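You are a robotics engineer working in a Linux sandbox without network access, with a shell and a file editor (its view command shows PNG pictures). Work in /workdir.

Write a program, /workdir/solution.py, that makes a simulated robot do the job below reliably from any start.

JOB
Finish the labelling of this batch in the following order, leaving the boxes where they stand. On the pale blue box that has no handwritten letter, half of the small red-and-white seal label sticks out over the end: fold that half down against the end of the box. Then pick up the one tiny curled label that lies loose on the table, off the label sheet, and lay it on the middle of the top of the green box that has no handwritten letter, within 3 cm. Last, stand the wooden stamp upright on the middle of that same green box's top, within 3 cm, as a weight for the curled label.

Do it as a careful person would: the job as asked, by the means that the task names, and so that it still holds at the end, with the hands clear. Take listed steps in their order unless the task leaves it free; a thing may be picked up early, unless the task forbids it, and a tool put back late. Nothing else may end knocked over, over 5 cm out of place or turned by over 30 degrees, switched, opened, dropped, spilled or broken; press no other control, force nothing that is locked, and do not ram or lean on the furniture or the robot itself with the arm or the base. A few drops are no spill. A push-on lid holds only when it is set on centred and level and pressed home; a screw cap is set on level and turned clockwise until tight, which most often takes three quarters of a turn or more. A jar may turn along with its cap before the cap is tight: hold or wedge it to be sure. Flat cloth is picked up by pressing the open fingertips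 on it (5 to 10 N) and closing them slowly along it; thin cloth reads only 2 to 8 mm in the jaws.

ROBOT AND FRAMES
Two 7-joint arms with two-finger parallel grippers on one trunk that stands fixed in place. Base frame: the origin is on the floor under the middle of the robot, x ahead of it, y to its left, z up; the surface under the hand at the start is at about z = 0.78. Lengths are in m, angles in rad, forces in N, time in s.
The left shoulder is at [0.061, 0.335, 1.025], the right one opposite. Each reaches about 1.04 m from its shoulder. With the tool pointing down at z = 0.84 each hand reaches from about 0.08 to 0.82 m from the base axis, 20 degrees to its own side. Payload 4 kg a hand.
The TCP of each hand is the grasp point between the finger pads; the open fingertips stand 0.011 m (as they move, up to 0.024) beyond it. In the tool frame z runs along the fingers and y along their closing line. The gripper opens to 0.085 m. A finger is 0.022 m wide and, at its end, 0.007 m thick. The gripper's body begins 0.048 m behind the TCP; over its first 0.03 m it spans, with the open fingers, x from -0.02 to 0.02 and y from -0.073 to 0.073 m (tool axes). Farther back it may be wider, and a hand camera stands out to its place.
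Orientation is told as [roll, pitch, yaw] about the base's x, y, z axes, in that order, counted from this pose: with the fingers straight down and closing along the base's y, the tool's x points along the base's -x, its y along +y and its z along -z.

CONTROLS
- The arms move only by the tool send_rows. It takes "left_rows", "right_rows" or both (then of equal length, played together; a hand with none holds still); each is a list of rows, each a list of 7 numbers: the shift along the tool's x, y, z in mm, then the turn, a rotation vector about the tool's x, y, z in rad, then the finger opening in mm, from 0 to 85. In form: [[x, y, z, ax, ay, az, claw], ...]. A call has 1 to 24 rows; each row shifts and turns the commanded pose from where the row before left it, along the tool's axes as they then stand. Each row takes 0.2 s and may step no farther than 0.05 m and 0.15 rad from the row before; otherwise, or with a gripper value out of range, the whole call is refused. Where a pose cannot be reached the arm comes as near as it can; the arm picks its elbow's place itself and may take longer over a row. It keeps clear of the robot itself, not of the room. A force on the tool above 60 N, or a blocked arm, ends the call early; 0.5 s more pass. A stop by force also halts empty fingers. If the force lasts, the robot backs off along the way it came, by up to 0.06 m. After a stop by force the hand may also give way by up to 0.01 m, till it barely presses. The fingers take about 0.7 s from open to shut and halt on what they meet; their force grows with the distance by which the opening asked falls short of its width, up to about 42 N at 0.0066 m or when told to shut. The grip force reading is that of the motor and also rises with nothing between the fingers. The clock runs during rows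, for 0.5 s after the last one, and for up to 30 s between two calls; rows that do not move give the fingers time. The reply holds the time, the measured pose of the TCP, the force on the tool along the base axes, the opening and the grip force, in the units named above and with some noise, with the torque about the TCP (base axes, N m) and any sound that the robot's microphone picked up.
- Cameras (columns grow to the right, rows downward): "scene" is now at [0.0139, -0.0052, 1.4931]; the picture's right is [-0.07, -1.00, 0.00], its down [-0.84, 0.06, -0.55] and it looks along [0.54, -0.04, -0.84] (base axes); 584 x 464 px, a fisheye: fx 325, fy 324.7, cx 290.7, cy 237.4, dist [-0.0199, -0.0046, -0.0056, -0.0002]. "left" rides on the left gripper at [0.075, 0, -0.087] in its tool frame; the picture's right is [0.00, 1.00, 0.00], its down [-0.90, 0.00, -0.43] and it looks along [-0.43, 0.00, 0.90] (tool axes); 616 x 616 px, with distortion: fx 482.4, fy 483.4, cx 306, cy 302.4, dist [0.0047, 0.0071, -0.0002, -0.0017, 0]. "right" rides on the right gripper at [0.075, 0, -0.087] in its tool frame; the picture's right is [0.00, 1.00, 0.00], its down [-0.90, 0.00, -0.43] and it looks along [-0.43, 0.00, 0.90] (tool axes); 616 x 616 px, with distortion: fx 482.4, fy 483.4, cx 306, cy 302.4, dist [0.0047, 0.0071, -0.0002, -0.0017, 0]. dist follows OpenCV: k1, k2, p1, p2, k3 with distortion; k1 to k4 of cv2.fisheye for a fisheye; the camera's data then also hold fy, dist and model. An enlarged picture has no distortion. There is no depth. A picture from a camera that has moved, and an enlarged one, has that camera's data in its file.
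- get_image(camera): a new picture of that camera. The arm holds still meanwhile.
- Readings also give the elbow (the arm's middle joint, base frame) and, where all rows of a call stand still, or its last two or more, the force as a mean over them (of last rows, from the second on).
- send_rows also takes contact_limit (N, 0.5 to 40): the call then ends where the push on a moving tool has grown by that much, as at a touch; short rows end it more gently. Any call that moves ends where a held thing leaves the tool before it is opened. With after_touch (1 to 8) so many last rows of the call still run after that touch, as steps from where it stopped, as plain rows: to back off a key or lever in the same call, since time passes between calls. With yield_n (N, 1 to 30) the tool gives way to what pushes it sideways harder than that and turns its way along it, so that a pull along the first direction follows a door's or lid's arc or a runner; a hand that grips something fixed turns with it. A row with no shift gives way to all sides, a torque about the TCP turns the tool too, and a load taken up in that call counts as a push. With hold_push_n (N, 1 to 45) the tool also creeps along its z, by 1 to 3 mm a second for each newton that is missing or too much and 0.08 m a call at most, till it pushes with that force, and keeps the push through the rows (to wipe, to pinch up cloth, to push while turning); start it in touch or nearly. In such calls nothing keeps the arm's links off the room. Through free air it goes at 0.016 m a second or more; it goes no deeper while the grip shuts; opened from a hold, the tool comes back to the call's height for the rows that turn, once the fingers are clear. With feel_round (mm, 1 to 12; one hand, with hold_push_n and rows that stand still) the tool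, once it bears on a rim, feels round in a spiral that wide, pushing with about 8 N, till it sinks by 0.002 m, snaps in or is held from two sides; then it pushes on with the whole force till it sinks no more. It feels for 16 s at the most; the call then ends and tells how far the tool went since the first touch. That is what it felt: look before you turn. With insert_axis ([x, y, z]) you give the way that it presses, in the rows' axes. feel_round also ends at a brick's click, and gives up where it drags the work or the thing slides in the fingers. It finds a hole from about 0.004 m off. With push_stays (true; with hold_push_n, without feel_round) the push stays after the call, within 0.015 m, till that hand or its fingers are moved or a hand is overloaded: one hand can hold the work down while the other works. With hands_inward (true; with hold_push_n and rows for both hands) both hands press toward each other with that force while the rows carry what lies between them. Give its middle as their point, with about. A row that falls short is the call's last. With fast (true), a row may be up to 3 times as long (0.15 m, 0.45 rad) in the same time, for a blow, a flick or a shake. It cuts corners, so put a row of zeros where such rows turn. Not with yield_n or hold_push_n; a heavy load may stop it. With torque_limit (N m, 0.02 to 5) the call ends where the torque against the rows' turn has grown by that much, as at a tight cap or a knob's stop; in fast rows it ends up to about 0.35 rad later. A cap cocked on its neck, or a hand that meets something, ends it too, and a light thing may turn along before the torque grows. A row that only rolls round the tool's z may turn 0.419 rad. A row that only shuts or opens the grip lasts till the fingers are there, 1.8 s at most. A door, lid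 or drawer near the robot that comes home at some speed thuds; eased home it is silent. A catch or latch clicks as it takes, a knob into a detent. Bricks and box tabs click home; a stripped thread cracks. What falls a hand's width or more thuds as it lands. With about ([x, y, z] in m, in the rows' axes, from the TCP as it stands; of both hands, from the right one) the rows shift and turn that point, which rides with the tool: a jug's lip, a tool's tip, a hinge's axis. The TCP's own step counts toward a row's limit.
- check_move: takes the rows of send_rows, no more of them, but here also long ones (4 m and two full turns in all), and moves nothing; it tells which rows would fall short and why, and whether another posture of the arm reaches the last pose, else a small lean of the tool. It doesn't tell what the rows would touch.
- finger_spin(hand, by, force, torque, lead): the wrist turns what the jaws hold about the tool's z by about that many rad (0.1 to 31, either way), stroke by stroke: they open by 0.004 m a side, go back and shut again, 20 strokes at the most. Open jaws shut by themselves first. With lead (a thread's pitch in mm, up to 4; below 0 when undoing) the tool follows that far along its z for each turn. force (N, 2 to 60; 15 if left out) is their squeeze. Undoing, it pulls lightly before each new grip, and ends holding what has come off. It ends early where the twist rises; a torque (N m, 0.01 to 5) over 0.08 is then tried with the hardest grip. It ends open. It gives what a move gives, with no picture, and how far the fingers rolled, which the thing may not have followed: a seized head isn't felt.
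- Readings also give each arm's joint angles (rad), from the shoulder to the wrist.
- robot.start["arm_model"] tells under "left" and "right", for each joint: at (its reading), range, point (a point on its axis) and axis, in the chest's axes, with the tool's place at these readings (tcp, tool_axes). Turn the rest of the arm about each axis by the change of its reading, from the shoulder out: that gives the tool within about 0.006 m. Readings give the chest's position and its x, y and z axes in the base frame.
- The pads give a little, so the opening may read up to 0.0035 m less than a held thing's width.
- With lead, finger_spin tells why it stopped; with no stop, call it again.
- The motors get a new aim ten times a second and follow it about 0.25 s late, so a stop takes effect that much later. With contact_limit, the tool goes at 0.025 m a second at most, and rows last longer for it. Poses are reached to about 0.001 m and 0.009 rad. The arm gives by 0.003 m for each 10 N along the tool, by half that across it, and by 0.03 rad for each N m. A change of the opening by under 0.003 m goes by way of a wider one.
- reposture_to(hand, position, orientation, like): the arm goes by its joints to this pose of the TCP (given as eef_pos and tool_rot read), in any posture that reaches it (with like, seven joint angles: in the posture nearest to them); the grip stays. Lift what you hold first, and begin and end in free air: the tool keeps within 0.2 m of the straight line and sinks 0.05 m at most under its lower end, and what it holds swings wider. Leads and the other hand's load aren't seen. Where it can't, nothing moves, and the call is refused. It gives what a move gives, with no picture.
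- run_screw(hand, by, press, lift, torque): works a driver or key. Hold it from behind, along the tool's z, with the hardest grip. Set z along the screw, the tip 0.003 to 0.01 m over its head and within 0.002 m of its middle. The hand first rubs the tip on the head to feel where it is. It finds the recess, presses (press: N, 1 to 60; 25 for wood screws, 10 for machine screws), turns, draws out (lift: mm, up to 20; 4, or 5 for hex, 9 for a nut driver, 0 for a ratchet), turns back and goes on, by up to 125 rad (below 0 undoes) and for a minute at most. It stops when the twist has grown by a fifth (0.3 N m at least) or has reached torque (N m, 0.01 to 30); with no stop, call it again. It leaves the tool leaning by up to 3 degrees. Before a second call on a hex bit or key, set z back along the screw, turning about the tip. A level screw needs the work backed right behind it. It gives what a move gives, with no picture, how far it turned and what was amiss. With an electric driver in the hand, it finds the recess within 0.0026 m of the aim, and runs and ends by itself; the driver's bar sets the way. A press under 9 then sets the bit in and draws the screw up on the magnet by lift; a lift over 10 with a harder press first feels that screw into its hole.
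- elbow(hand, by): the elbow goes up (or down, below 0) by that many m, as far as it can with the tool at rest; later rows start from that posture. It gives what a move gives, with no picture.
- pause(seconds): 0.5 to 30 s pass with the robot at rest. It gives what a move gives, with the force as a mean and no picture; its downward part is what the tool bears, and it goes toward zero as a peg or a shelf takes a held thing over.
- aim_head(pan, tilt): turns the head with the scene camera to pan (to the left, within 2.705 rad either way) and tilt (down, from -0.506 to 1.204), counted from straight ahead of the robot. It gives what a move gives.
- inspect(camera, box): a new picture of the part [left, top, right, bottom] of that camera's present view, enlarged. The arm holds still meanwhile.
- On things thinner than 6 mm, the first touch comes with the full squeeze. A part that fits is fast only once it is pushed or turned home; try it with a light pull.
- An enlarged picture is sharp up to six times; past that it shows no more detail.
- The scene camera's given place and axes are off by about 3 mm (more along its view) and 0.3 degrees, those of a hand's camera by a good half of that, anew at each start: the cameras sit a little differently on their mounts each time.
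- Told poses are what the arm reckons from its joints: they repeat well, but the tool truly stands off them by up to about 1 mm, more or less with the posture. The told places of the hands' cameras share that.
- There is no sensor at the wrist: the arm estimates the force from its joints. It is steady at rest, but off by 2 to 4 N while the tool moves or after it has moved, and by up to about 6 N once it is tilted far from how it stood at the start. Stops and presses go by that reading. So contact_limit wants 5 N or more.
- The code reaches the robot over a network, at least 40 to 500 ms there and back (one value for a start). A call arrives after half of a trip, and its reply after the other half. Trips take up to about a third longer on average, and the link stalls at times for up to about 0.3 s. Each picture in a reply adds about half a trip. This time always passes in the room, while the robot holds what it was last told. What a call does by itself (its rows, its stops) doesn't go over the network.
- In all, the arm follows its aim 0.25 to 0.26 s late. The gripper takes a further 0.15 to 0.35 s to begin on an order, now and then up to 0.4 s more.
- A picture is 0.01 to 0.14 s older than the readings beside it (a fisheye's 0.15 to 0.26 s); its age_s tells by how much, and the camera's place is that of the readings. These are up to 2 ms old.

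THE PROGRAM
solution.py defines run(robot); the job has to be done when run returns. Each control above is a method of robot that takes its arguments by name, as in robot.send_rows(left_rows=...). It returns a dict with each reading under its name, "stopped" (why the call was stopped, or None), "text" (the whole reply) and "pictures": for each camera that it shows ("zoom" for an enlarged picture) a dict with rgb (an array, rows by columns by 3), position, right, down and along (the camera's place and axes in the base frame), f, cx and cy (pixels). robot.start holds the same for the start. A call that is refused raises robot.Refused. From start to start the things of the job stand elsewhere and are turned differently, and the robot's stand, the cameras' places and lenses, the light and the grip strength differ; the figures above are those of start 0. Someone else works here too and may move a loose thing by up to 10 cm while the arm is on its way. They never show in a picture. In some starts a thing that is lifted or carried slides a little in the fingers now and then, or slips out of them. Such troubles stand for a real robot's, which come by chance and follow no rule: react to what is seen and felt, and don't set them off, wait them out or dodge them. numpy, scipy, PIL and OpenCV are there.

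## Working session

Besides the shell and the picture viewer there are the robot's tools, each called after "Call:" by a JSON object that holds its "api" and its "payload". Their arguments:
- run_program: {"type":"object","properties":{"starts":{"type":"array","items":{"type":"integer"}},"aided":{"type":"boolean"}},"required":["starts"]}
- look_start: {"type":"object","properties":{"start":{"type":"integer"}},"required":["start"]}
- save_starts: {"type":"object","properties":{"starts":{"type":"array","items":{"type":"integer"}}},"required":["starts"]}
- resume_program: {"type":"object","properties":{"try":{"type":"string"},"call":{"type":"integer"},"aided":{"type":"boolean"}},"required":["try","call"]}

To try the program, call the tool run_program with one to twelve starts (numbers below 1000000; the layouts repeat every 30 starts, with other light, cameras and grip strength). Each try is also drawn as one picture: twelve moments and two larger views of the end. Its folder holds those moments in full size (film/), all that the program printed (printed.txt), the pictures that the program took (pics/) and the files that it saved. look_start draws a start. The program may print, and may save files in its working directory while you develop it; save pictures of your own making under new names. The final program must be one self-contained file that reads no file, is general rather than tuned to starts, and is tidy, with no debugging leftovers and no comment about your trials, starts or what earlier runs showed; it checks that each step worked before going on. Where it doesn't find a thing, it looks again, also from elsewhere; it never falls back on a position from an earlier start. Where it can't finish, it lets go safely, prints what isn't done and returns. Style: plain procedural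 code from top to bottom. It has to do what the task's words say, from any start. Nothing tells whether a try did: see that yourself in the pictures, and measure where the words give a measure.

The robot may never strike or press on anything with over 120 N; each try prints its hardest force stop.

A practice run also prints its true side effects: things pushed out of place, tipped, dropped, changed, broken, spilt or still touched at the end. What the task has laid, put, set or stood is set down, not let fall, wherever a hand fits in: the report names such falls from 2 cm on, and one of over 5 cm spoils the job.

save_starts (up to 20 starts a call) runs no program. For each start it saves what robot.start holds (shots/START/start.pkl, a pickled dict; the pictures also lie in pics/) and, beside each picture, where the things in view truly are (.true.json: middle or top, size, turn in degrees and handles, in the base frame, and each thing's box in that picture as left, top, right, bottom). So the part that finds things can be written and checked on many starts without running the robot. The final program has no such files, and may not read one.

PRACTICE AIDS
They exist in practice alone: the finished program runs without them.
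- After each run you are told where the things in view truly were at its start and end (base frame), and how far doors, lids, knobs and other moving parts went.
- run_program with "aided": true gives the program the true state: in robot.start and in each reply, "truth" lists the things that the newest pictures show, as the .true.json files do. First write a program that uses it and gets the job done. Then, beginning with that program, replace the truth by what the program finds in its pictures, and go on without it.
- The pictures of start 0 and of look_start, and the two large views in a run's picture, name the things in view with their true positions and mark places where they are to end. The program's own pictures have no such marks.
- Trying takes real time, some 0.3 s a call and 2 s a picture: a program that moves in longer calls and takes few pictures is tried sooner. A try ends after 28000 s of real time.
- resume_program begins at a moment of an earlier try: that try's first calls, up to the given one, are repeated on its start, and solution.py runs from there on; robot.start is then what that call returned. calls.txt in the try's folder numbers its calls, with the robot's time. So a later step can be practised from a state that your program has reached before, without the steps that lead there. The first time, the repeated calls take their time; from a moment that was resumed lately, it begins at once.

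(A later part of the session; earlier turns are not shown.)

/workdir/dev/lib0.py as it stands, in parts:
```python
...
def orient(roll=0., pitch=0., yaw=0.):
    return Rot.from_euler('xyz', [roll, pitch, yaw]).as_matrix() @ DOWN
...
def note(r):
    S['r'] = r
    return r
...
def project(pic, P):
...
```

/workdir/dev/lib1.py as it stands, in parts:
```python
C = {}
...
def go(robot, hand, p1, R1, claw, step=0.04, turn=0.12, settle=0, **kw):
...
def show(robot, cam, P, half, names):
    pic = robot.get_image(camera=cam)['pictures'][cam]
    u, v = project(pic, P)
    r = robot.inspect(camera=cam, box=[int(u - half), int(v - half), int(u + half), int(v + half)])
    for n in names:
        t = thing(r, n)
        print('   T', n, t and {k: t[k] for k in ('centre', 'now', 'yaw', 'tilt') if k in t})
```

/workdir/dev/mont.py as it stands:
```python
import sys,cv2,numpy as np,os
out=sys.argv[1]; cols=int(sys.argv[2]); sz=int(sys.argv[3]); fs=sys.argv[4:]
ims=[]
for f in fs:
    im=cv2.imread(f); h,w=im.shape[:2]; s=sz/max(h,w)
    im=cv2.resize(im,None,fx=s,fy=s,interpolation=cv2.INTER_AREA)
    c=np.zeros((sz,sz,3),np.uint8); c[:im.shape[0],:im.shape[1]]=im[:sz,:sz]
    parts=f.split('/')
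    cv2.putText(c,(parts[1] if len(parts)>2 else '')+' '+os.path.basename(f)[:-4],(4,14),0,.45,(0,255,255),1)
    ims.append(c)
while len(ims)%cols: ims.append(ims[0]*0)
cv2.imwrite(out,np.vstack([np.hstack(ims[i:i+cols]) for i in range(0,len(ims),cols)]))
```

Call:
{"api": "resume_program", "payload": {"try": "runs/006_start1", "call": 35, "aided": true}}

```text
start 1: the program crashed; ended at 47 s after 13 calls; force stops 0; side effects: stamp is still touched; picture: runs/007_start1/film.png
truly, at the start (base frame, m): seal end of the loosely sealed speaker box middle [0.657, -0.271, 0.907], turned to 22.0 degrees (shut 0.0, open 90.0); curled stray label middle [0.588, 0.128, 0.78], turned 115.0 degrees; face of the half-sealed charger box top [0.566, 0.03, 0.816], turned 2.0 degrees; rubber stamp middle [0.377, 0.02, 0.819], turned -90.0 degrees; seal label middle [0.655, -0.271, 0.899], turned 95.0 degrees; flap of the loosely sealed speaker box middle [0.657, -0.272, 0.874], turned to -0.0 degrees (shut 0.0, open 70.0); seal label middle [0.657, -0.182, 0.899], turned 94.0 degrees; seal end of the sealed speaker box marked f middle [0.661, -0.182, 0.903], turned to 90.0 degrees (shut 0.0, open 90.0); seal label middle [0.657, -0.269, 0.837], turned 96.0 degrees; flap of the sealed speaker box marked f middle [0.658, -0.181, 0.874], turned to -0.0 degrees (shut 0.0, open 70.0); flap of the sealed speaker box marked e middle [0.658, -0.266, 0.812], turned to 0.0 degrees (shut 0.0, open 70.0); seal label middle [0.657, -0.179, 0.837], turned 97.0 degrees; loosely sealed speaker box middle [0.722, -0.266, 0.872], turned -85.0 degrees; pocket speaker middle [0.728, -0.266, 0.867], turned -85.0 degrees; flap of the sealed speaker box marked d middle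 [0.659, -0.18, 0.812], turned to 0.0 degrees (shut 0.0, open 70.0); rear flap of the half-sealed charger box middle [0.563, 0.104, 0.796], turned to 0.0 degrees (shut 0.0, open 70.0)
truly, at the end (base frame, m): curled stray label middle [0.566, 0.03, 0.816], turned 115.0 degrees; face of the half-sealed charger box top [0.566, 0.03, 0.816], turned 2.0 degrees; rubber stamp middle [0.377, 0.02, 0.819], turned -90.0 degrees; half-sealed charger box middle [0.566, 0.03, 0.798], turned 2.0 degrees; curled stray label end middle [0.57, 0.032, 0.82], turned to -88.4 degrees (shut 0.0, open 90.0); rear flap of the half-sealed charger box middle [0.563, 0.104, 0.796], turned to 0.0 degrees (shut 0.0, open 70.0); seal label middle [0.648, -0.058, 0.82], turned -83.0 degrees; seal label middle [0.646, -0.069, 0.811], turned 97.0 degrees; flap of the sealed charger box marked b middle [0.648, -0.069, 0.799], turned to 0.0 degrees (shut 0.0, open 70.0); seal end of the sealed charger box marked b middle [0.651, -0.069, 0.816], turned to 90.3 degrees (shut 0.0, open 90.0); flap of the sealed charger box marked c middle [0.652, -0.072, 0.832], turned to 0.0 degrees (shut 0.0, open 70.0); label sheet middle [0.656, 0.175, 0.78], turned -83.0 degrees; flap of the sealed speaker box marked f middle [0.658, -0.181, 0.874], turned to -0.0 degrees (shut 0.0, open 70.0); flap of the sealed speaker box marked d middle [0.659, -0.18, 0.812], turned to 0.0 degrees (shut 0.0, open 70.0); end of the label in the tenth column of the first  middle [0.707, 0.121, 0.781], turned to -0.0 degrees (shut 0.0, open 90.0); end of the label in the ninth column of the first  middle [0.706, 0.134, 0.781], turned to -0.0 degrees (shut 0.0, open 90.0)
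truly, parts that move: seal end of the loosely sealed speaker box turns from 0 (shut) to 90 (open) degrees: 22 at the start, 22 to 22 on the way, 22 at the end; flap of the loosely sealed speaker box turns from 0 (shut) to 70 (open) degrees: -0 at the start, -0 to -0 on the way, -0 at the end; seal end of the sealed speaker box marked f turns from 0 (shut) to 90 (open) degrees: 90 at the start, 90 to 90 on the way, 90 at the end; flap of the sealed speaker box marked f turns from 0 (shut) to 70 (open) degrees: -0 at the start, -0 to -0 on the way, -0 at the end; flap of the sealed speaker box marked e turns from 0 (shut) to 70 (open) degrees: 0 at the start, 0 to 0 on the way, 0 at the end; flap of the sealed speaker box marked d turns from 0 (shut) to 70 (open) degrees: 0 at the start, 0 to 0 on the way, 0 at the end; rear flap of the half-sealed charger box turns from 0 (shut) to 70 (open) degrees: 0 at the start, 0 to 0 on the way, 0 at the end; curled stray label end turns from 0 (shut) to 90 (open) degrees: -64 at the start, -90.1 to -64 on the way, -88.4 at the end
left t 38.1 at [0.4001 0.4495 1.1002] err [ 0.1 -0.5  0.2] [ 0.003 -0.005  0.   ] F [0.1, 0.4, 0.6] w 0.0847 0.2 None
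right t 41.2 at [0.3467 0.0205 0.961 ] err [-0.3  0.5  0. ] [0.001 0.005 0.002] F [1.4, -1.4, 0.5] w 0.0605 0.1 None
   T curled stray label {'centre': [0.566, 0.03, 0.816], 'yaw': 115.0, 'tilt': 0}
   T curled stray label end {'centre': [0.57, 0.032, 0.82], 'now': -88.4}
   T rubber stamp {'centre': [0.377, 0.02, 0.819], 'yaw': -90.0, 'tilt': 0}
   T curled stray label {'centre': [0.566, 0.03, 0.816], 'yaw': 115.0, 'tilt': 0}
   T curled stray label end {'centre': [0.57, 0.032, 0.82], 'now': -88.4}
   T rubber stamp {'centre': [0.377, 0.02, 0.819], 'yaw': -90.0, 'tilt': 0}
right t 42.9 at [0.3607 0.0205 0.8944] err [-0.   0.5  0.9] [-0.001  0.005  0.002] F [-0.3, 1.2, 0.9] w 0.0605 0.1 None
   T curled stray label {'centre': [0.566, 0.03, 0.816], 'yaw': 115.0, 'tilt': 0}
   T curled stray label end {'centre': [0.57, 0.032, 0.82], 'now': -88.4}
   T rubber stamp {'centre': [0.377, 0.02, 0.819], 'yaw': -90.0, 'tilt': 0}
right t 44.9 at [0.3754 0.0205 0.8458] err [-0.1  0.5  0. ] [-0.001  0.005  0.002] F [1.6, 0.3, 1.7] w 0.0605 0.1 None
right t 46.7 at [0.3755 0.0205 0.846 ] err [-0.   0.5  0.2] [-0.003  0.005  0.002] F [0.2, 1.1, 1.5] w 0.0311 32.3 None
Traceback (most recent call last):
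  File "solution.py", line 90, in run
    show(robot, 'right', st, 250, N)
    ~~~~^^^^^^^^^^^^^^^^^^^^^^^^^^^^
  File "solution.py", line 71, in show
    r = robot.inspect(camera=cam, box=[int(u - half), int(v - half), int(u + half), int(v + half)])
Refused: 669 is not a number from 0 to 616
```

```bash
cd /workdir; D=$(ls -d runs/* | tail -1); echo $D; head -24 $D/printed.txt | cut -c1-170; python3 dev/mont.py v/a.png 5 360 $D/pics/*zoom.png
```

```text
runs/007_start1
left t 38.1 at [0.4001 0.4495 1.1002] err [ 0.1 -0.5  0.2] [ 0.003 -0.005  0.   ] F [0.1, 0.4, 0.6] w 0.0847 0.2 None
right t 41.2 at [0.3467 0.0205 0.961 ] err [-0.3  0.5  0. ] [0.001 0.005 0.002] F [1.4, -1.4, 0.5] w 0.0605 0.1 None
   T curled stray label {'centre': [0.566, 0.03, 0.816], 'yaw': 115.0, 'tilt': 0}
   T curled stray label end {'centre': [0.57, 0.032, 0.82], 'now': -88.4}
   T rubber stamp {'centre': [0.377, 0.02, 0.819], 'yaw': -90.0, 'tilt': 0}
   T curled stray label {'centre': [0.566, 0.03, 0.816], 'yaw': 115.0, 'tilt': 0}
   T curled stray label end {'centre': [0.57, 0.032, 0.82], 'now': -88.4}
   T rubber stamp {'centre': [0.377, 0.02, 0.819], 'yaw': -90.0, 'tilt': 0}
right t 42.9 at [0.3607 0.0205 0.8944] err [-0.   0.5  0.9] [-0.001  0.005  0.002] F [-0.3, 1.2, 0.9] w 0.0605 0.1 None
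   T curled stray label {'centre': [0.566, 0.03, 0.816], 'yaw': 115.0, 'tilt': 0}
   T curled stray label end {'centre': [0.57, 0.032, 0.82], 'now': -88.4}
   T rubber stamp {'centre': [0.377, 0.02, 0.819], 'yaw': -90.0, 'tilt': 0}
right t 44.9 at [0.3754 0.0205 0.8458] err [-0.1  0.5  0. ] [-0.001  0.005  0.002] F [1.6, 0.3, 1.7] w 0.0605 0.1 None
right t 46.7 at [0.3755 0.0205 0.846 ] err [-0.   0.5  0.2] [-0.003  0.005  0.002] F [0.2, 1.1, 1.5] w 0.0311 32.3 None
Traceback (most recent call last):
  File "solution.py", line 90, in run
    show(robot, 'right', st, 250, N)
    ~~~~^^^^^^^^^^^^^^^^^^^^^^^^^^^^
  File "solution.py", line 71, in show
    r = robot.inspect(camera=cam, box=[int(u - half), int(v - half), int(u + half), int(v + half)])
```

View /workdir/v/a.png

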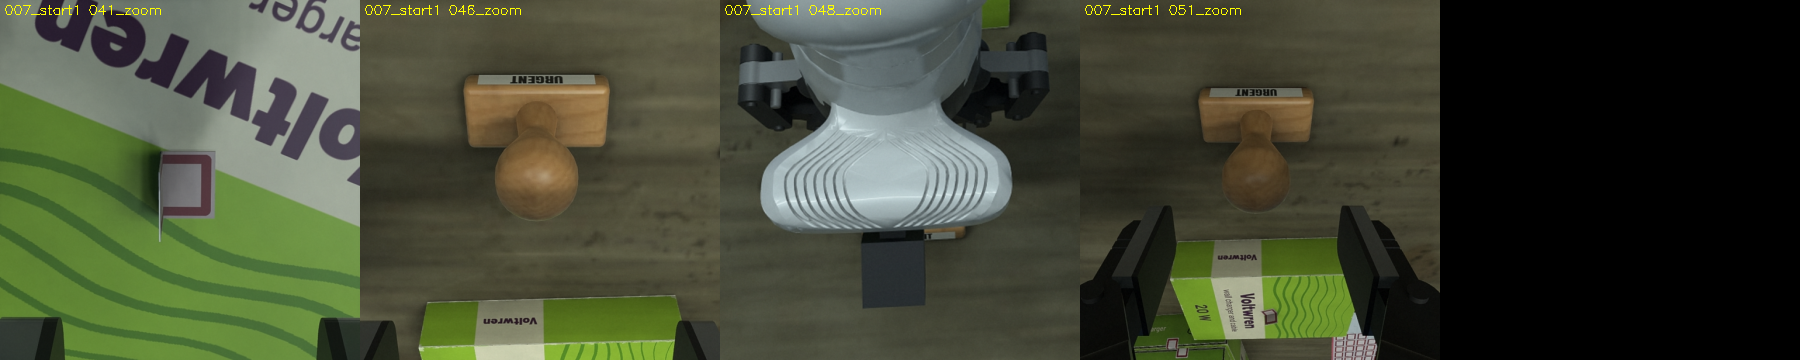

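```bash
cd /workdir; python3 - <<'E'
s=open('dev/lib1.py').read()
s=s.replace("    u, v = project(pic, P)\n","    u, v = np.clip(project(pic, P), half, np.array(pic['rgb'].shape[1::-1]) - half)\n")
open('dev/lib1.py','w').write(s)
E
cat dev/lib0.py dev/lib1.py dev/e4.py > solution.py
```

```text
(no output)
```

Call:
{"api": "resume_program", "payload": {"try": "runs/006_start1", "call": 35, "aided": true}}

```text
start 1: the program ran to its end; ended at 64 s after 35 calls; force stops 0; side effects: none; picture: runs/008_start1/film.png
truly, at the start (base frame, m): seal end of the loosely sealed speaker box middle [0.657, -0.271, 0.907], turned to 22.0 degrees (shut 0.0, open 90.0); curled stray label middle [0.588, 0.128, 0.78], turned 115.0 degrees; face of the half-sealed charger box top [0.566, 0.03, 0.816], turned 2.0 degrees; rubber stamp middle [0.377, 0.02, 0.819], turned -90.0 degrees; seal label middle [0.655, -0.271, 0.899], turned 95.0 degrees; flap of the loosely sealed speaker box middle [0.657, -0.272, 0.874], turned to -0.0 degrees (shut 0.0, open 70.0); seal label middle [0.657, -0.182, 0.899], turned 94.0 degrees; seal end of the sealed speaker box marked f middle [0.661, -0.182, 0.903], turned to 90.0 degrees (shut 0.0, open 90.0); seal label middle [0.657, -0.269, 0.837], turned 96.0 degrees; flap of the sealed speaker box marked f middle [0.658, -0.181, 0.874], turned to -0.0 degrees (shut 0.0, open 70.0); flap of the sealed speaker box marked e middle [0.658, -0.266, 0.812], turned to 0.0 degrees (shut 0.0, open 70.0); seal label middle [0.657, -0.179, 0.837], turned 97.0 degrees; loosely sealed speaker box middle [0.722, -0.266, 0.872], turned -85.0 degrees; pocket speaker middle [0.728, -0.266, 0.867], turned -85.0 degrees;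 flap of the sealed speaker box marked d middle [0.659, -0.18, 0.812], turned to 0.0 degrees (shut 0.0, open 70.0); rear flap of the half-sealed charger box middle [0.563, 0.104, 0.796], turned to 0.0 degrees (shut 0.0, open 70.0)
truly, at the end (base frame, m): curled stray label middle [0.566, 0.03, 0.816], turned 115.0 degrees; face of the half-sealed charger box top [0.566, 0.03, 0.816], turned 2.0 degrees; rubber stamp middle [0.571, 0.032, 0.855], turned -85.0 degrees; curled stray label end middle [0.574, 0.034, 0.816], turned to -2.2 degrees (shut 0.0, open 90.0); half-sealed charger box middle [0.566, 0.03, 0.798], turned 2.0 degrees; rear flap of the half-sealed charger box middle [0.563, 0.104, 0.796], turned to 0.0 degrees (shut 0.0, open 70.0); flap of the half-sealed charger box middle [0.569, -0.044, 0.797], turned to 0.0 degrees (shut 0.0, open 70.0); seal label middle [0.648, -0.058, 0.82], turned -83.0 degrees; flap of the sealed charger box marked c middle [0.652, -0.072, 0.832], turned to 0.0 degrees (shut 0.0, open 70.0); seal end of the sealed charger box marked b middle [0.651, -0.069, 0.816], turned to 90.3 degrees (shut 0.0, open 90.0); seal label middle [0.646, -0.069, 0.811], turned 97.0 degrees; flap of the sealed charger box marked b middle [0.648, -0.069, 0.799], turned to 0.0 degrees (shut 0.0, open 70.0); sealed charger box marked c middle [0.725, -0.063, 0.833], turned -84.0 degrees; card tray middle [0.725, -0.063, 0.831], turned -84.0 degrees; label sheet middle [0.656, 0.175, 0.78], turned -83.0 degrees; sealed charger box marked b middle [0.721, -0.06, 0.798], turned 97.0 degrees
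truly, parts that move: seal end of the loosely sealed speaker box turns from 0 (shut) to 90 (open) degrees: 22 at the start, 22 to 22 on the way, 22 at the end; flap of the loosely sealed speaker box turns from 0 (shut) to 70 (open) degrees: -0 at the start, -0 to -0 on the way, -0 at the end; seal end of the sealed speaker box marked f turns from 0 (shut) to 90 (open) degrees: 90 at the start, 90 to 90 on the way, 90 at the end; flap of the sealed speaker box marked f turns from 0 (shut) to 70 (open) degrees: -0 at the start, -0 to -0 on the way, -0 at the end; flap of the sealed speaker box marked e turns from 0 (shut) to 70 (open) degrees: 0 at the start, 0 to 0 on the way, 0 at the end; flap of the sealed speaker box marked d turns from 0 (shut) to 70 (open) degrees: 0 at the start, 0 to 0 on the way, 0 at the end; rear flap of the half-sealed charger box turns from 0 (shut) to 70 (open) degrees: 0 at the start, 0 to 0 on the way, 0 at the end; curled stray label end turns from 0 (shut) to 90 (open) degrees: -88.4 at the start, -93.4 to -2 on the way, -2.2 at the end
   T rubber stamp {'centre': [0.569, 0.031, 0.873], 'yaw': -85.0, 'tilt': 1}
right t 55.2 at [0.568  0.0313 0.8898] err [0.  0.3 1. ] [ 0.002 -0.006  0.   ] F [1.0, 1.0, 2.6] w 0.0308 32.8 None
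   T curled stray label {'centre': [0.566, 0.03, 0.816], 'yaw': 115.0, 'tilt': 3}
   T curled stray label end {'centre': [0.57, 0.032, 0.82], 'now': -93.4}
   T rubber stamp {'centre': [0.569, 0.031, 0.863], 'yaw': -85.0, 'tilt': 1}
right t 56.6 at [0.5694 0.0318 0.8894] err [1.4 0.8 3.6] [-0.001 -0.007  0.002] F [1.6, -0.9, 7.0] w 0.0304 32.6 None
   T curled stray label {'centre': [0.566, 0.03, 0.816], 'yaw': 115.0, 'tilt': 4}
   T curled stray label end {'centre': [0.571, 0.032, 0.82], 'now': -79.5}
   T rubber stamp {'centre': [0.571, 0.032, 0.863], 'yaw': -85.0, 'tilt': 2}
right t 58.0 at [0.5685 0.0311 0.8835] err [ 0.5  0.1 -0.3] [0.001 0.002 0.002] F [-0.1, 0.9, 0.6] w 0.0304 32.5 None
   T curled stray label {'centre': [0.566, 0.03, 0.816], 'yaw': 115.0, 'tilt': 2}
   T curled stray label end {'centre': [0.574, 0.034, 0.816], 'now': -6.8}
   T rubber stamp {'centre': [0.57, 0.031, 0.857], 'yaw': -85.0, 'tilt': 1}
right t 60.0 at [0.5685 0.0315 0.8815] err [0.5 0.5 4.7] [0.001 0.002 0.002] F [0.8, 0.1, 2.0] w 0.0308 32.7 stopped in row 4 (right hand): the force on the tool changed by as much as was asked; the commanded pose now lies on the row's line, as far along as the tool got
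    ["stopped in row 4 (right hand): the force on the tool changed by as much as was asked; the commanded pose now lies on the row's line, as far along as the tool got"]
   T curled stray label {'centre': [0.566, 0.03, 0.816], 'yaw': 115.0, 'tilt': 2}
   T curled stray label end {'centre': [0.574, 0.034, 0.816], 'now': -2.1}
   T rubber stamp {'centre': [0.569, 0.031, 0.855], 'yaw': -85.0, 'tilt': 1}
right t 61.8 at [0.5685 0.0315 0.8815] err [0. 0. 0.] [0.001 0.002 0.002] F [0.9, 0.2, 0.7] w 0.0598 0.1 None
right t 63.2 at [0.5472 0.0313 0.9482] err [-0.6 -0.2 -0.2] [0.001 0.    0.002] F [1.8, 2.3, -1.5] w 0.0598 0.1 None
   T curled stray label {'centre': [0.566, 0.03, 0.816], 'yaw': 115.0, 'tilt': 2}
   T curled stray label end {'centre': [0.574, 0.034, 0.816], 'now': -2.2}
   T rubber stamp {'centre': [0.571, 0.032, 0.855], 'yaw': -85.0, 'tilt': 1}
   T curled stray label {'centre': [0.566, 0.03, 0.816], 'yaw': 115.0, 'tilt': 2}
   T curled stray label end {'centre': [0.574, 0.034, 0.816], 'now': -2.2}
   T rubber stamp {'centre': [0.571, 0.032, 0.855], 'yaw': -85.0, 'tilt': 1}
```

```bash
cd /workdir; D=$(ls -d runs/* | tail -1); echo $D; python3 dev/mont.py v/a.png 5 360 $(ls $D/pics/*zoom.png | tail -n 8)
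```

```text
runs/008_start1
```

View /workdir/v/a.png

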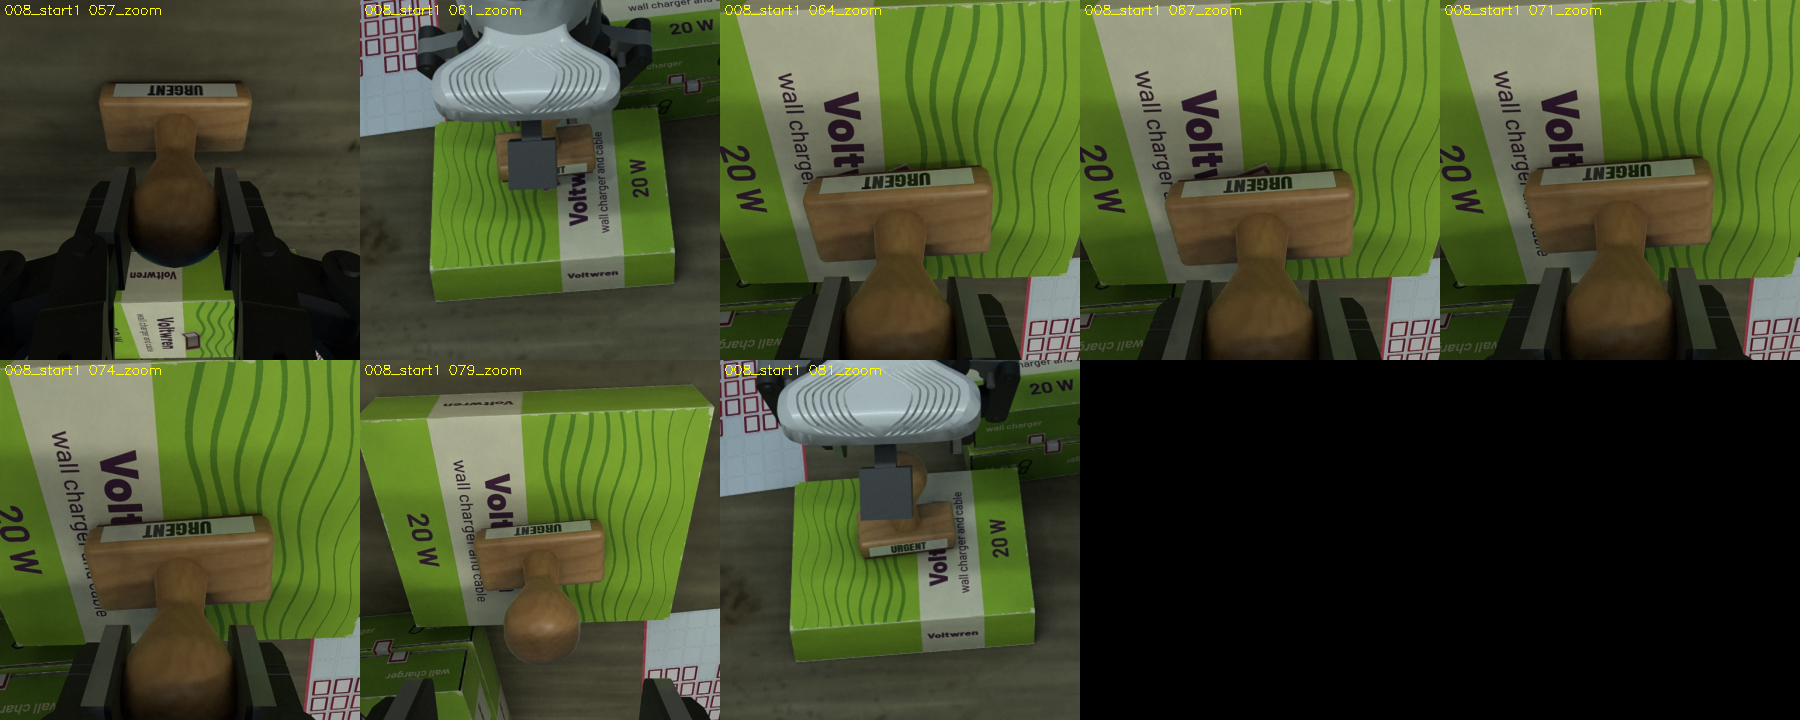

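```bash
cd /workdir; cat > dev/e5.py <<'E'
import json
SH = {'left': np.array([.06, .333, 1.025]), 'right': np.array([.06, -.333, 1.025])}
UP = np.array([0, 0, 1.])
LOG = []
def az(hand, p): return np.arctan2(p[1] - SH[hand][1], p[0] - SH[hand][0])
def stretch(hand, p, R): return np.linalg.norm(p - .3095 * R[:, 2] - SH[hand])
def lean(hand, p, R):
    a = az(hand, p); ax = np.array([np.sin(a), -np.cos(a), 0])
    for t in np.arange(0, .9, .01):
        R1 = Rot.from_rotvec(ax * t).as_matrix() @ R
        if stretch(hand, p, R1) < .712: break
    return R1
def keep(tag, r):
    for c, p in r['pictures'].items():
        n = '%02d_%s' % (len(LOG), tag); LOG.append(n)
        cv2.imwrite(n + '.png', p['rgb'][..., ::-1])
        json.dump({'cam': {k: (v.tolist() if isinstance(v, np.ndarray) else v) for k, v in p.items() if k != 'rgb'}, 'truth': r['truth']}, open(n + '.json', 'w'))
    for t in r['truth']:
        if 'centre' in t or 'top' in t: T[t['name']] = t
    return r
T = {}
def view(robot, hand, target, heading, pitch, dist, tag, half=None, claw=85):
    for pitch in np.arange(pitch, -1, -.03):
        R = orient(0, pitch, heading)
        p = target - dist * (R @ [-.43, 0, .903]) - R @ [.075, 0, -.087]
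        if stretch(hand, p, R) < .712: break
    go(robot, hand, p, R, claw, settle=1)
    snap(robot, hand, target, tag, half)
def snap(robot, cam, target, tag, half):
    pic = keep(tag, robot.get_image(camera=cam))['pictures'][cam]
    if half:
        u, v = np.clip(project(pic, target), half, np.array(pic['rgb'].shape[1::-1]) - half)
        keep(tag + 'z', robot.inspect(camera=cam, box=[int(u - half), int(v - half), int(u + half), int(v + half)]))
def park(robot, hand):
    go(robot, hand, [.36, .48 if hand == 'left' else -.48, 1.1], orient(0, 0, .5 if hand == 'left' else -.5), 85)
def tell(*names):
    for n in names:
        t = T.get(n); print('   T', n, t and {k: t[k] for k in ('centre', 'now', 'yaw', 'tilt') if k in t})
def run(robot):
    r = note(robot.start)
    for t in r['truth']: T[t['name']] = t
    G, L, ST = 'face of the half-sealed charger box', 'curled stray label', 'rubber stamp'
    tell(L, ST)
    g = np.array(T[G]['top']); seal = np.array([g[0] + .09, g[1] - .301, .903])
    park(robot, 'left'); park(robot, 'right')
    note(robot.aim_head(pan=0., tilt=.85))
    keep('scene', robot.get_image(camera='scene'))
    for u in (130, 240, 350):
        keep('tile', robot.inspect(camera='scene', box=[u, 130, u + 130, 260]))
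    view(robot, 'right', seal + [0, .04, -.01], -.3, -.3, .3, 'sealfar', 130)
    view(robot, 'right', seal, -.4, -.45, .18, 'sealA', 55)
    view(robot, 'right', seal, .45, -.45, .18, 'sealB', 55)
    R = orient(0, -.45, .087); f = np.array([np.cos(.087), np.sin(.087), 0]); edge = R @ [0.011, 0, 0.024]
    go(robot, 'right', seal - .025 * f + .03 * UP - edge, R, 0)
    go(robot, 'right', seal - .02 * f + .003 * UP - edge, R, 0, step=.015, settle=1)
    go(robot, 'right', seal + .005 * f + .003 * UP - edge, R, 0, step=.005, contact_limit=6)
    go(robot, 'right', seal + .005 * f - .005 * UP - edge, R, 0, step=.001, contact_limit=5)
    note(robot.pause(seconds=1.))
    go(robot, 'right', seal + .04 * UP - edge, R, 0, step=.02)
    view(robot, 'right', seal, .45, -.45, .18, 'sealdone', 55)
    tell('seal end of the loosely sealed speaker box', L, ST)
    go(robot, 'right', C['right'][0] + [-.1, 0, .08], C['right'][1], 85); park(robot, 'right')
    g = np.array(T[G]['top'])
    view(robot, 'left', g, az('left', g) + .2, 0, .3, 'green')
    tell(L, ST)
    for k in range(3):
        lab = np.array(T[L]['centre'])
        view(robot, 'left', lab, az('left', lab) + .2, 0, .21, 'labA', 55)
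        view(robot, 'left', lab, az('left', lab) + 1.2, 0, .21, 'labB', 55)
        tell(L, ST)
        lab = np.array(T[L]['centre']); yaw = np.radians(T[L]['yaw'])
        d = np.array([np.sin(yaw), -np.cos(yaw), 0]); hinge = lab + .0045 * d
        R = orient(0, 0, yaw)
        go(robot, 'left', hinge + .1 * UP, lean('left', hinge + .1 * UP, R), 28, settle=1)
        snap(robot, 'left', hinge, 'labC', 55)
        if np.linalg.norm(np.array(T[L]['centre']) - lab) < .003: break
    R1 = lean('left', hinge + .035 * UP, R); tip = R1[:, 2] * .024
    go(robot, 'left', hinge + .01 * UP - tip, R1, 28, step=.02, settle=1)
    go(robot, 'left', hinge - .005 * UP - tip, R1, 28, step=.002, contact_limit=5)
    p = C['left'][0] + .001 * UP; print('   tip height', (p + tip)[2])
    go(robot, 'left', p, R1, 28, settle=1)
    go(robot, 'left', p, R1, 0, settle=2)
    go(robot, 'left', p + .06 * UP, lean('left', p + .06 * UP, R), 0, step=.01)
    snap(robot, 'left', p + .06 * UP + tip, 'held', 100); tell(L, L + ' end')
    h = (p + tip)[2] - .78
    R2 = lean('left', g + .05 * UP, R); tip = R2[:, 2] * .024
    go(robot, 'left', g + .025 * UP - tip, R2, 0, step=.02)
    go(robot, 'left', g + h * UP - tip, R2, 0, step=.004, settle=1, contact_limit=5)
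    go(robot, 'left', *C['left'], 30, settle=3)
    go(robot, 'left', g + .09 * UP, lean('left', g + .09 * UP, R), 30, step=.015)
    snap(robot, 'left', g, 'laid', 80); tell(L, L + ' end', ST)
    view(robot, 'left', g, az('left', g) + .2, 0, .21, 'laidA', 80)
    park(robot, 'left')
    snap(robot, 'scene', np.array(T[ST]['centre']), 'stampscene', 50); tell(ST)
    for k in range(3):
        st = np.array(T[ST]['centre']) + [0, 0, .022]
        best = None
        for hand in ('left', 'right'):
            y1 = np.clip(az(hand, st), -.2, .3); y2 = az(hand, g)
            for pitch in np.arange(-.25, -.9, -.02):
                if max(stretch(hand, st + .06 * UP, orient(0, pitch, y1)), stretch(hand, g + .09 * UP, orient(0, pitch, y2))) < .712: break
            cost = -pitch + .1 * np.linalg.norm(st - SH[hand])
            if best is None or cost < best[0]: best = (cost, hand, pitch, y1, y2)
        _, hand, pitch, y1, y2 = best; print(best)
        R = orient(0, pitch, y1); R2 = orient(0, pitch, y2); grip = st - .005 * R[:, 2]
        go(robot, hand, grip - .2 * R[:, 2], R, 60); snap(robot, hand, st, 'stampfar', None); tell(ST)
        go(robot, hand, grip - .075 * R[:, 2], R, 60, settle=1); snap(robot, hand, st, 'stampnear', None); tell(ST)
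        if np.linalg.norm(np.array(T[ST]['centre']) + [0, 0, .022] - st) < .003: break
        go(robot, hand, grip - .2 * R[:, 2], R, 60); park(robot, hand)
    go(robot, hand, grip, R, 60, step=.015, settle=1)
    go(robot, hand, grip, R, 0, settle=2)
    go(robot, hand, grip + .05 * UP, R, 0, step=.015); snap(robot, hand, st, 'stampheld', None); tell(ST)
    top = np.array(T[L]['centre']) + .007 * d + .061 * UP - .005 * R2[:, 2]
    go(robot, hand, top + .014 * UP - .012 * d, R2, 0, step=.02); snap(robot, hand, st, 'stampover', None); tell(ST)
    go(robot, hand, top + .002 * UP, R2, 0, step=.003, contact_limit=8)
    go(robot, hand, top - .006 * UP, R2, 0, step=.002, contact_limit=6)
    go(robot, hand, *C[hand], 60, settle=3)
    go(robot, hand, C[hand][0] - .09 * R2[:, 2], R2, 60, step=.02)
    snap(robot, hand, st, 'stampdone', None); tell(L, L + ' end', ST); print(g)
    park(robot, hand)
    snap(robot, 'scene', g, 'end', 50)
E
cat dev/lib0.py dev/lib1.py dev/e5.py > solution.py
```

```text
(no output)
```

Call:
{"api": "run_program", "payload": {"starts": [5,28,2], "aided": true}}

```text
start 5: the program ran to its end; ended at 91 s after 75 calls; force stops 0; side effects: none; picture: runs/009_start5/film.png
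truly, at the start (base frame, m): seal end of the loosely sealed speaker box middle [0.807, -0.321, 0.907], turned to 22.0 degrees (shut 0.0, open 90.0); curled stray label middle [0.738, 0.078, 0.78], turned 115.0 degrees; face of the half-sealed charger box top [0.716, -0.02, 0.816], turned 2.0 degrees; rubber stamp middle [0.501, -0.324, 0.819], turned -90.0 degrees; half-sealed charger box middle [0.716, -0.02, 0.798], turned 2.0 degrees; curled stray label end middle [0.744, 0.081, 0.784], turned to -64.0 degrees (shut 0.0, open 90.0); flap of the half-sealed charger box middle [0.719, -0.094, 0.797], turned to 0.0 degrees (shut 0.0, open 70.0); seal label middle [0.721, -0.096, 0.785], turned 2.0 degrees; seal label middle [0.798, -0.108, 0.82], turned -83.0 degrees; flap of the sealed charger box marked c middle [0.802, -0.122, 0.832], turned to 0.0 degrees (shut 0.0, open 70.0); seal end of the sealed charger box marked b middle [0.801, -0.119, 0.816], turned to 90.3 degrees (shut 0.0, open 90.0); seal label middle [0.796, -0.119, 0.811], turned 97.0 degrees; label sheet middle [0.806, 0.125, 0.78], turned -83.0 degrees; flap of the sealed charger box marked b middle [0.798, -0.119, 0.799], turned to 0.0 degrees (shut 0.0, open 70.0); seal label middle [0.807, -0.232, 0.899], turned 94.0 degrees; seal end of the sealed speaker box marked f middle [0.811, -0.232, 0.903], turned to 90.0 degrees (shut 0.0, open 90.0)
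truly, at the end (base frame, m): curled stray label middle [0.707, -0.023, 0.816], turned 116.0 degrees; face of the half-sealed charger box top [0.709, -0.023, 0.816], turned 3.0 degrees; rubber stamp middle [0.715, -0.018, 0.855], turned -66.0 degrees
truly, parts that move: seal end of the loosely sealed speaker box turns from 0 (shut) to 90 (open) degrees: 22 at the start, 22 to 90.1 on the way, 90 at the end; curled stray label end turns from 0 (shut) to 90 (open) degrees: -64 at the start, -97.9 to 0.1 on the way, 0.1 at the end; flap of the half-sealed charger box turns from 0 (shut) to 70 (open) degrees: 0 at the start, 0 to 0 on the way, -0 at the end; flap of the sealed charger box marked c turns from 0 (shut) to 70 (open) degrees: 0 at the start, 0 to 0 on the way, 0 at the end; seal end of the sealed charger box marked b turns from 0 (shut) to 90 (open) degrees: 90.3 at the start, 90.3 to 90.3 on the way, 90.3 at the end; flap of the sealed charger box marked b turns from 0 (shut) to 70 (open) degrees: 0 at the start, 0 to 0 on the way, 0 at the end; seal end of the sealed speaker box marked f turns from 0 (shut) to 90 (open) degrees: 90 at the start, 90 to 90 on the way, 90 at the end; flap of the sealed speaker box marked f turns from 0 (shut) to 70 (open) degrees: -0 at the start, -0 to -0 on the way, -0 at the end
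 0.01  -0.002 -0.003] F [0.2, 0.8, -0.2] w 0.0851 0.0 None
   T rubber stamp {'centre': [0.501, -0.324, 0.819], 'yaw': -90.0, 'tilt': 0}
(np.float64(0.2977930957356813), 'right', np.float64(-0.25), np.float64(0.020405330686538103), np.float64(0.44518816751601187))
right t 68.5 at [ 0.4501 -0.3216  1.0384] err [-0.2  3.4 -1.2] [ 0.008  0.002 -0.001] F [-1.6, -2.7, 3.7] w 0.0605 0.1 None
   T rubber stamp {'centre': [0.501, -0.324, 0.819], 'yaw': -90.0, 'tilt': 0}
right t 70.2 at [ 0.4811 -0.3219  0.9171] err [-0.1  2.5 -1.4] [0.003 0.    0.001] F [-1.1, -2.1, 3.0] w 0.0605 0.0 None
   T rubber stamp {'centre': [0.501, -0.324, 0.819], 'yaw': -90.0, 'tilt': 0}
right t 72.3 at [ 0.4997 -0.3216  0.8446] err [-0.1  2.4 -1.2] [0.003 0.    0.001] F [-1.9, -0.3, 3.9] w 0.0605 0.1 None
right t 74.1 at [ 0.4993 -0.3214  0.8449] err [-0.5  2.6 -0.9] [0.003 0.    0.001] F [-1.5, -1.7, 4.5] w 0.0311 27.5 None
right t 75.5 at [ 0.4992 -0.322   0.8951] err [-0.6  2.  -0.7] [0.003 0.    0.001] F [-0.1, -0.9, 1.2] w 0.0311 27.3 None
   T rubber stamp {'centre': [0.501, -0.322, 0.869], 'yaw': -90.0, 'tilt': 0}
right t 80.1 at [ 0.7026 -0.0246  0.8933] err [ 1.2  1.  -2.5] [ 0.007 -0.003  0.007] F [-1.2, -1.5, 2.7] w 0.0311 28.1 None
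   T rubber stamp {'centre': [0.704, -0.024, 0.868], 'yaw': -66.0, 'tilt': 0}
right t 82.0 at [ 0.7129 -0.019   0.8812] err [ 0.7  1.6 -2.6] [ 0.007 -0.003  0.007] F [-0.9, -1.6, 3.6] w 0.0311 27.7 None
right t 83.6 at [ 0.7131 -0.0191  0.8805] err [0.9 1.5 4.7] [ 0.007 -0.003  0.007] F [-1.0, -1.5, 1.5] w 0.0311 28.0 stopped in row 5 (right hand): the force on the tool changed by as much as was asked; the commanded pose now lies on the row's line, as far along as the tool got
    ["stopped in row 5 (right hand): the force on the tool changed by as much as was asked; the commanded pose now lies on the row's line, as far along as the tool got"]
right t 85.6 at [ 0.7131 -0.0191  0.8806] err [0.  0.  0.1] [0. 0. 0.] F [-2.3, -0.2, 2.5] w 0.0605 0.0 None
right t 87.2 at [ 0.6934 -0.0288  0.9673] err [ 0.4 -0.1 -0.4] [0.002 0.004 0.   ] F [-1.2, -1.1, 3.7] w 0.0605 0.1 None
   T curled stray label {'centre': [0.707, -0.023, 0.816], 'yaw': 116.0, 'tilt': 0}
   T curled stray label end {'centre': [0.715, -0.019, 0.816], 'now': 0.1}
   T rubber stamp {'centre': [0.715, -0.018, 0.855], 'yaw': -66.0, 'tilt': 0}
[ 0.716 -0.02   0.816]
right t 90.9 at [ 0.3625 -0.4824  1.1001] err [ 2.5 -2.4  0.1] [-0.004  0.004 -0.01 ] F [-1.6, -3.0, 1.2] w 0.0851 0.0 None

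start 28: the program ran to its end; ended at 100 s after 75 calls; force stops 0; side effects: none; picture: runs/009_start28/film.png
truly, at the start (base frame, m): seal end of the loosely sealed speaker box middle [0.807, -0.221, 0.907], turned to 22.0 degrees (shut 0.0, open 90.0); curled stray label middle [0.738, 0.178, 0.78], turned 115.0 degrees; face of the half-sealed charger box top [0.716, 0.08, 0.816], turned 2.0 degrees; rubber stamp middle [0.766, -0.24, 0.819], turned -90.0 degrees; half-sealed charger box middle [0.716, 0.08, 0.798], turned 2.0 degrees; curled stray label end middle [0.744, 0.181, 0.784], turned to -64.0 degrees (shut 0.0, open 90.0)
truly, at the end (base frame, m): curled stray label middle [0.716, 0.081, 0.816], turned 114.0 degrees; face of the half-sealed charger box top [0.716, 0.08, 0.816], turned 2.0 degrees; rubber stamp middle [0.724, 0.082, 0.855], turned -65.0 degrees
truly, parts that move: seal end of the loosely sealed speaker box turns from 0 (shut) to 90 (open) degrees: 22 at the start, 22 to 90.9 on the way, 90.3 at the end; curled stray label end turns from 0 (shut) to 90 (open) degrees: -64 at the start, -90.1 to 0.1 on the way, -0.3 at the end; flap of the sealed speaker box marked f turns from 0 (shut) to 70 (open) degrees: -0 at the start, -0 to -0 on the way, -0 at the end; flap of the loosely sealed speaker box turns from 0 (shut) to 70 (open) degrees: -0 at the start, -0 to -0 on the way, -0 at the end; flap of the sealed speaker box marked d turns from 0 (shut) to 70 (open) degrees: 0 at the start, 0 to 0 on the way, 0 at the end; flap of the sealed speaker box marked e turns from 0 (shut) to 70 (open) degrees: 0 at the start, 0 to 0 on the way, 0 at the end; seal end of the sealed speaker box marked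 f turns from 0 (shut) to 90 (open) degrees: 90 at the start, 90 to 90 on the way, 90 at the end; flap of the sealed charger box marked c turns from 0 (shut) to 70 (open) degrees: 0 at the start, 0 to 0 on the way, 0 at the end
-0.6 -1.6  2. ] [-0.005  0.002 -0.001] F [-0.4, -1.6, -0.1] w 0.0853 0.2 None
   T rubber stamp {'centre': [0.766, -0.24, 0.819], 'yaw': -90.0, 'tilt': 0}
(np.float64(0.36354869135477536), 'right', np.float64(-0.29000000000000004), np.float64(0.1309739537984318), np.float64(0.5618811304450879))
right t 75.0 at [ 0.7082 -0.2483  1.0375] err [ 0.3 -0.6  0.1] [ 0.    -0.002  0.007] F [-0.1, -0.8, 1.2] w 0.0603 0.0 None
   T rubber stamp {'centre': [0.766, -0.24, 0.819], 'yaw': -90.0, 'tilt': 0}
right t 77.6 at [ 0.7441 -0.2427  0.9173] err [ 0.8  0.3 -0.4] [ 0.    -0.002  0.007] F [0.4, -0.3, -0.3] w 0.0603 0.0 None
   T rubber stamp {'centre': [0.766, -0.24, 0.819], 'yaw': -90.0, 'tilt': 0}
right t 79.7 at [ 0.7664 -0.2399  0.8463] err [1.8 0.3 0.5] [ 0.    -0.002  0.007] F [1.4, 0.9, 0.4] w 0.0603 0.0 None
right t 81.5 at [ 0.7662 -0.2399  0.8462] err [1.6 0.3 0.4] [ 0.    -0.002  0.007] F [0.7, 1.3, 0.5] w 0.0307 35.9 None
right t 83.1 at [ 0.7658 -0.2402  0.8957] err [ 1.2 -0.  -0.1] [ 0.    -0.002  0.007] F [0.6, -0.6, -0.5] w 0.0307 35.7 None
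   T rubber stamp {'centre': [0.766, -0.242, 0.869], 'yaw': -90.0, 'tilt': 0}
right t 87.3 at [0.7122 0.0783 0.8959] err [1.9 0.2 0.1] [ 0.002 -0.005  0.007] F [0.9, -0.7, 0.1] w 0.0307 36.4 None
   T rubber stamp {'centre': [0.713, 0.076, 0.869], 'yaw': -65.0, 'tilt': 0}
right t 89.4 at [0.7228 0.0833 0.8841] err [1.7 0.1 0.3] [-0.001 -0.007  0.007] F [0.8, -0.6, -0.4] w 0.0307 35.8 None
right t 91.3 at [0.7233 0.083  0.8821] err [ 2.2 -0.2  6.3] [-0.001 -0.007  0.007] F [-0.1, 0.1, 1.0] w 0.0307 35.4 stopped in row 5 (right hand): the force on the tool changed by as much as was asked; the commanded pose now lies on the row's line, as far along as the tool got
    ["stopped in row 5 (right hand): the force on the tool changed by as much as was asked; the commanded pose now lies on the row's line, as far along as the tool got"]
right t 93.3 at [0.7233 0.083  0.8821] err [0. 0. 0.] [0. 0. 0.] F [0.0, 0.1, 0.0] w 0.0603 0.1 None
right t 95.0 at [0.7022 0.0688 0.9684] err [ 0.7 -0.5  0.1] [-0.001  0.    -0.003] F [0.2, 0.0, -0.6] w 0.0603 0.0 None
   T curled stray label {'centre': [0.716, 0.081, 0.816], 'yaw': 114.0, 'tilt': 0}
   T curled stray label end {'centre': [0.724, 0.085, 0.816], 'now': -0.3}
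   T rubber stamp {'centre': [0.724, 0.082, 0.855], 'yaw': -65.0, 'tilt': 0}
[0.716 0.08  0.816]
right t 99.4 at [ 0.3617 -0.481   1.1015] err [ 1.7 -1.   1.5] [-0.002  0.    -0.002] F [0.6, 0.6, 0.6] w 0.0853 0.1 None

start 2: the program ran to its end; ended at 95 s after 75 calls; force stops 0; side effects: none; picture: runs/009_start2/film.png
truly, at the start (base frame, m): seal end of the loosely sealed speaker box middle [0.807, -0.121, 0.907], turned to 22.0 degrees (shut 0.0, open 90.0); curled stray label middle [0.738, 0.279, 0.78], turned 115.0 degrees; face of the half-sealed charger box top [0.716, 0.18, 0.816], turned 2.0 degrees; rubber stamp middle [0.732, -0.07, 0.819], turned -90.0 degrees; seal label middle [0.805, -0.121, 0.899], turned 95.0 degrees; flap of the loosely sealed speaker box middle [0.807, -0.122, 0.874], turned to -0.0 degrees (shut 0.0, open 70.0)
truly, at the end (base frame, m): face of the half-sealed charger box top [0.718, 0.181, 0.816], turned 3.0 degrees; rubber stamp middle [0.72, 0.182, 0.855], turned -93.0 degrees
truly, parts that move: seal end of the loosely sealed speaker box turns from 0 (shut) to 90 (open) degrees: 22 at the start, 22 to 90.3 on the way, 90.2 at the end; flap of the loosely sealed speaker box turns from 0 (shut) to 70 (open) degrees: -0 at the start, -0 to -0 on the way, -0 at the end; seal end of the sealed speaker box marked f turns from 0 (shut) to 90 (open) degrees: 90 at the start, 90 to 90 on the way, 90 at the end; flap of the sealed speaker box marked f turns from 0 (shut) to 70 (open) degrees: -0 at the start, -0 to -0 on the way, -0 at the end; flap of the sealed speaker box marked d turns from 0 (shut) to 70 (open) degrees: 0 at the start, 0 to 0 on the way, 0 at the end; flap of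 the sealed speaker box marked e turns from 0 (shut) to 70 (open) degrees: 0 at the start, 0 to 0 on the way, 0 at the end; flap of the sealed charger box marked c turns from 0 (shut) to 70 (open) degrees: 0 at the start, 0 to 0 on the way, 0 at the end; seal end of the sealed charger box marked b turns from 0 (shut) to 90 (open) degrees: 90.3 at the start, 90.3 to 90.3 on the way, 90.3 at the end
1.1001] err [-1.   0.1  0.1] [ 0.003 -0.002  0.003] F [-0.1, -0.3, 2.6] w 0.0852 0.0 None
   T rubber stamp {'centre': [0.732, -0.07, 0.819], 'yaw': -90.0, 'tilt': 0}
(np.float64(0.4104890675806349), 'left', np.float64(-0.33000000000000007), np.float64(-0.2), np.float64(-0.22913555237998767))
left t 73.8 at [ 0.6677 -0.0571  1.0338] err [ 0.8 -0.3 -1.1] [-0.002  0.002  0.001] F [-0.6, 1.2, 3.5] w 0.0603 0.0 None
   T rubber stamp {'centre': [0.732, -0.07, 0.819], 'yaw': -90.0, 'tilt': 0}
left t 75.6 at [ 0.7068 -0.0639  0.9162] err [ 0.2  0.9 -0.5] [-0.    -0.002 -0.001] F [-1.0, -0.3, 2.7] w 0.0603 0.0 None
   T rubber stamp {'centre': [0.732, -0.07, 0.819], 'yaw': -90.0, 'tilt': 0}
left t 77.6 at [ 0.7305 -0.0694  0.8454] err [ 0.1  0.3 -0.3] [-0.     0.    -0.001] F [-2.4, -0.7, 3.3] w 0.0603 0.1 None
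left t 79.4 at [ 0.7305 -0.0694  0.8457] err [ 0.1  0.3 -0. ] [-0.     0.    -0.001] F [-2.3, -0.5, 3.3] w 0.0309 25.1 None
left t 80.9 at [ 0.7305 -0.0696  0.8956] err [ 0.1  0.1 -0.1] [ 0.002 -0.    -0.001] F [-1.5, 0.0, 1.5] w 0.0309 25.8 None
   T rubber stamp {'centre': [0.732, -0.071, 0.866], 'yaw': -92.0, 'tilt': 0}
left t 84.3 at [0.7074 0.179  0.8953] err [-0.5  0.7 -0.4] [ 0.003 -0.    -0.004] F [-0.7, -2.1, 4.1] w 0.0309 26.2 None
   T rubber stamp {'centre': [0.709, 0.177, 0.866], 'yaw': -93.0, 'tilt': 0}
left t 86.3 at [0.7189 0.1836 0.8843] err [0.1 0.3 0.6] [ 0.003 -0.    -0.004] F [-0.6, -3.3, 4.9] w 0.0309 25.6 None
left t 87.8 at [0.719  0.1836 0.8843] err [0.2 0.3 8.6] [ 0.001  0.002 -0.004] F [-1.0, -1.8, 3.6] w 0.0309 26.0 stopped in row 4 (left hand): the force on the tool changed by as much as was asked; the commanded pose now lies on the row's line, as far along as the tool got
    ["stopped in row 4 (left hand): the force on the tool changed by as much as was asked; the commanded pose now lies on the row's line, as far along as the tool got"]
left t 89.6 at [0.7189 0.1837 0.8841] err [-0.1  0.1 -0.2] [0. 0. 0.] F [-0.5, -1.2, 3.5] w 0.0603 0.0 None
left t 91.2 at [0.6901 0.1903 0.9692] err [-0.5  0.1 -0.2] [ 0.001 -0.    -0.004] F [-1.5, 0.2, 3.0] w 0.0603 0.1 None
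   T curled stray label {'centre': [0.714, 0.18, 0.816], 'yaw': 116.0, 'tilt': 0}
   T curled stray label end {'centre': [0.718, 0.182, 0.82], 'now': -90.9}
   T rubber stamp {'centre': [0.72, 0.182, 0.855], 'yaw': -93.0, 'tilt': 0}
[0.716 0.18  0.816]
left t 94.4 at [0.3587 0.4806 1.1003] err [-1.3  0.6  0.3] [ 0.002 -0.009 -0.001] F [-0.3, -0.7, 1.8] w 0.0852 0.1 None
```

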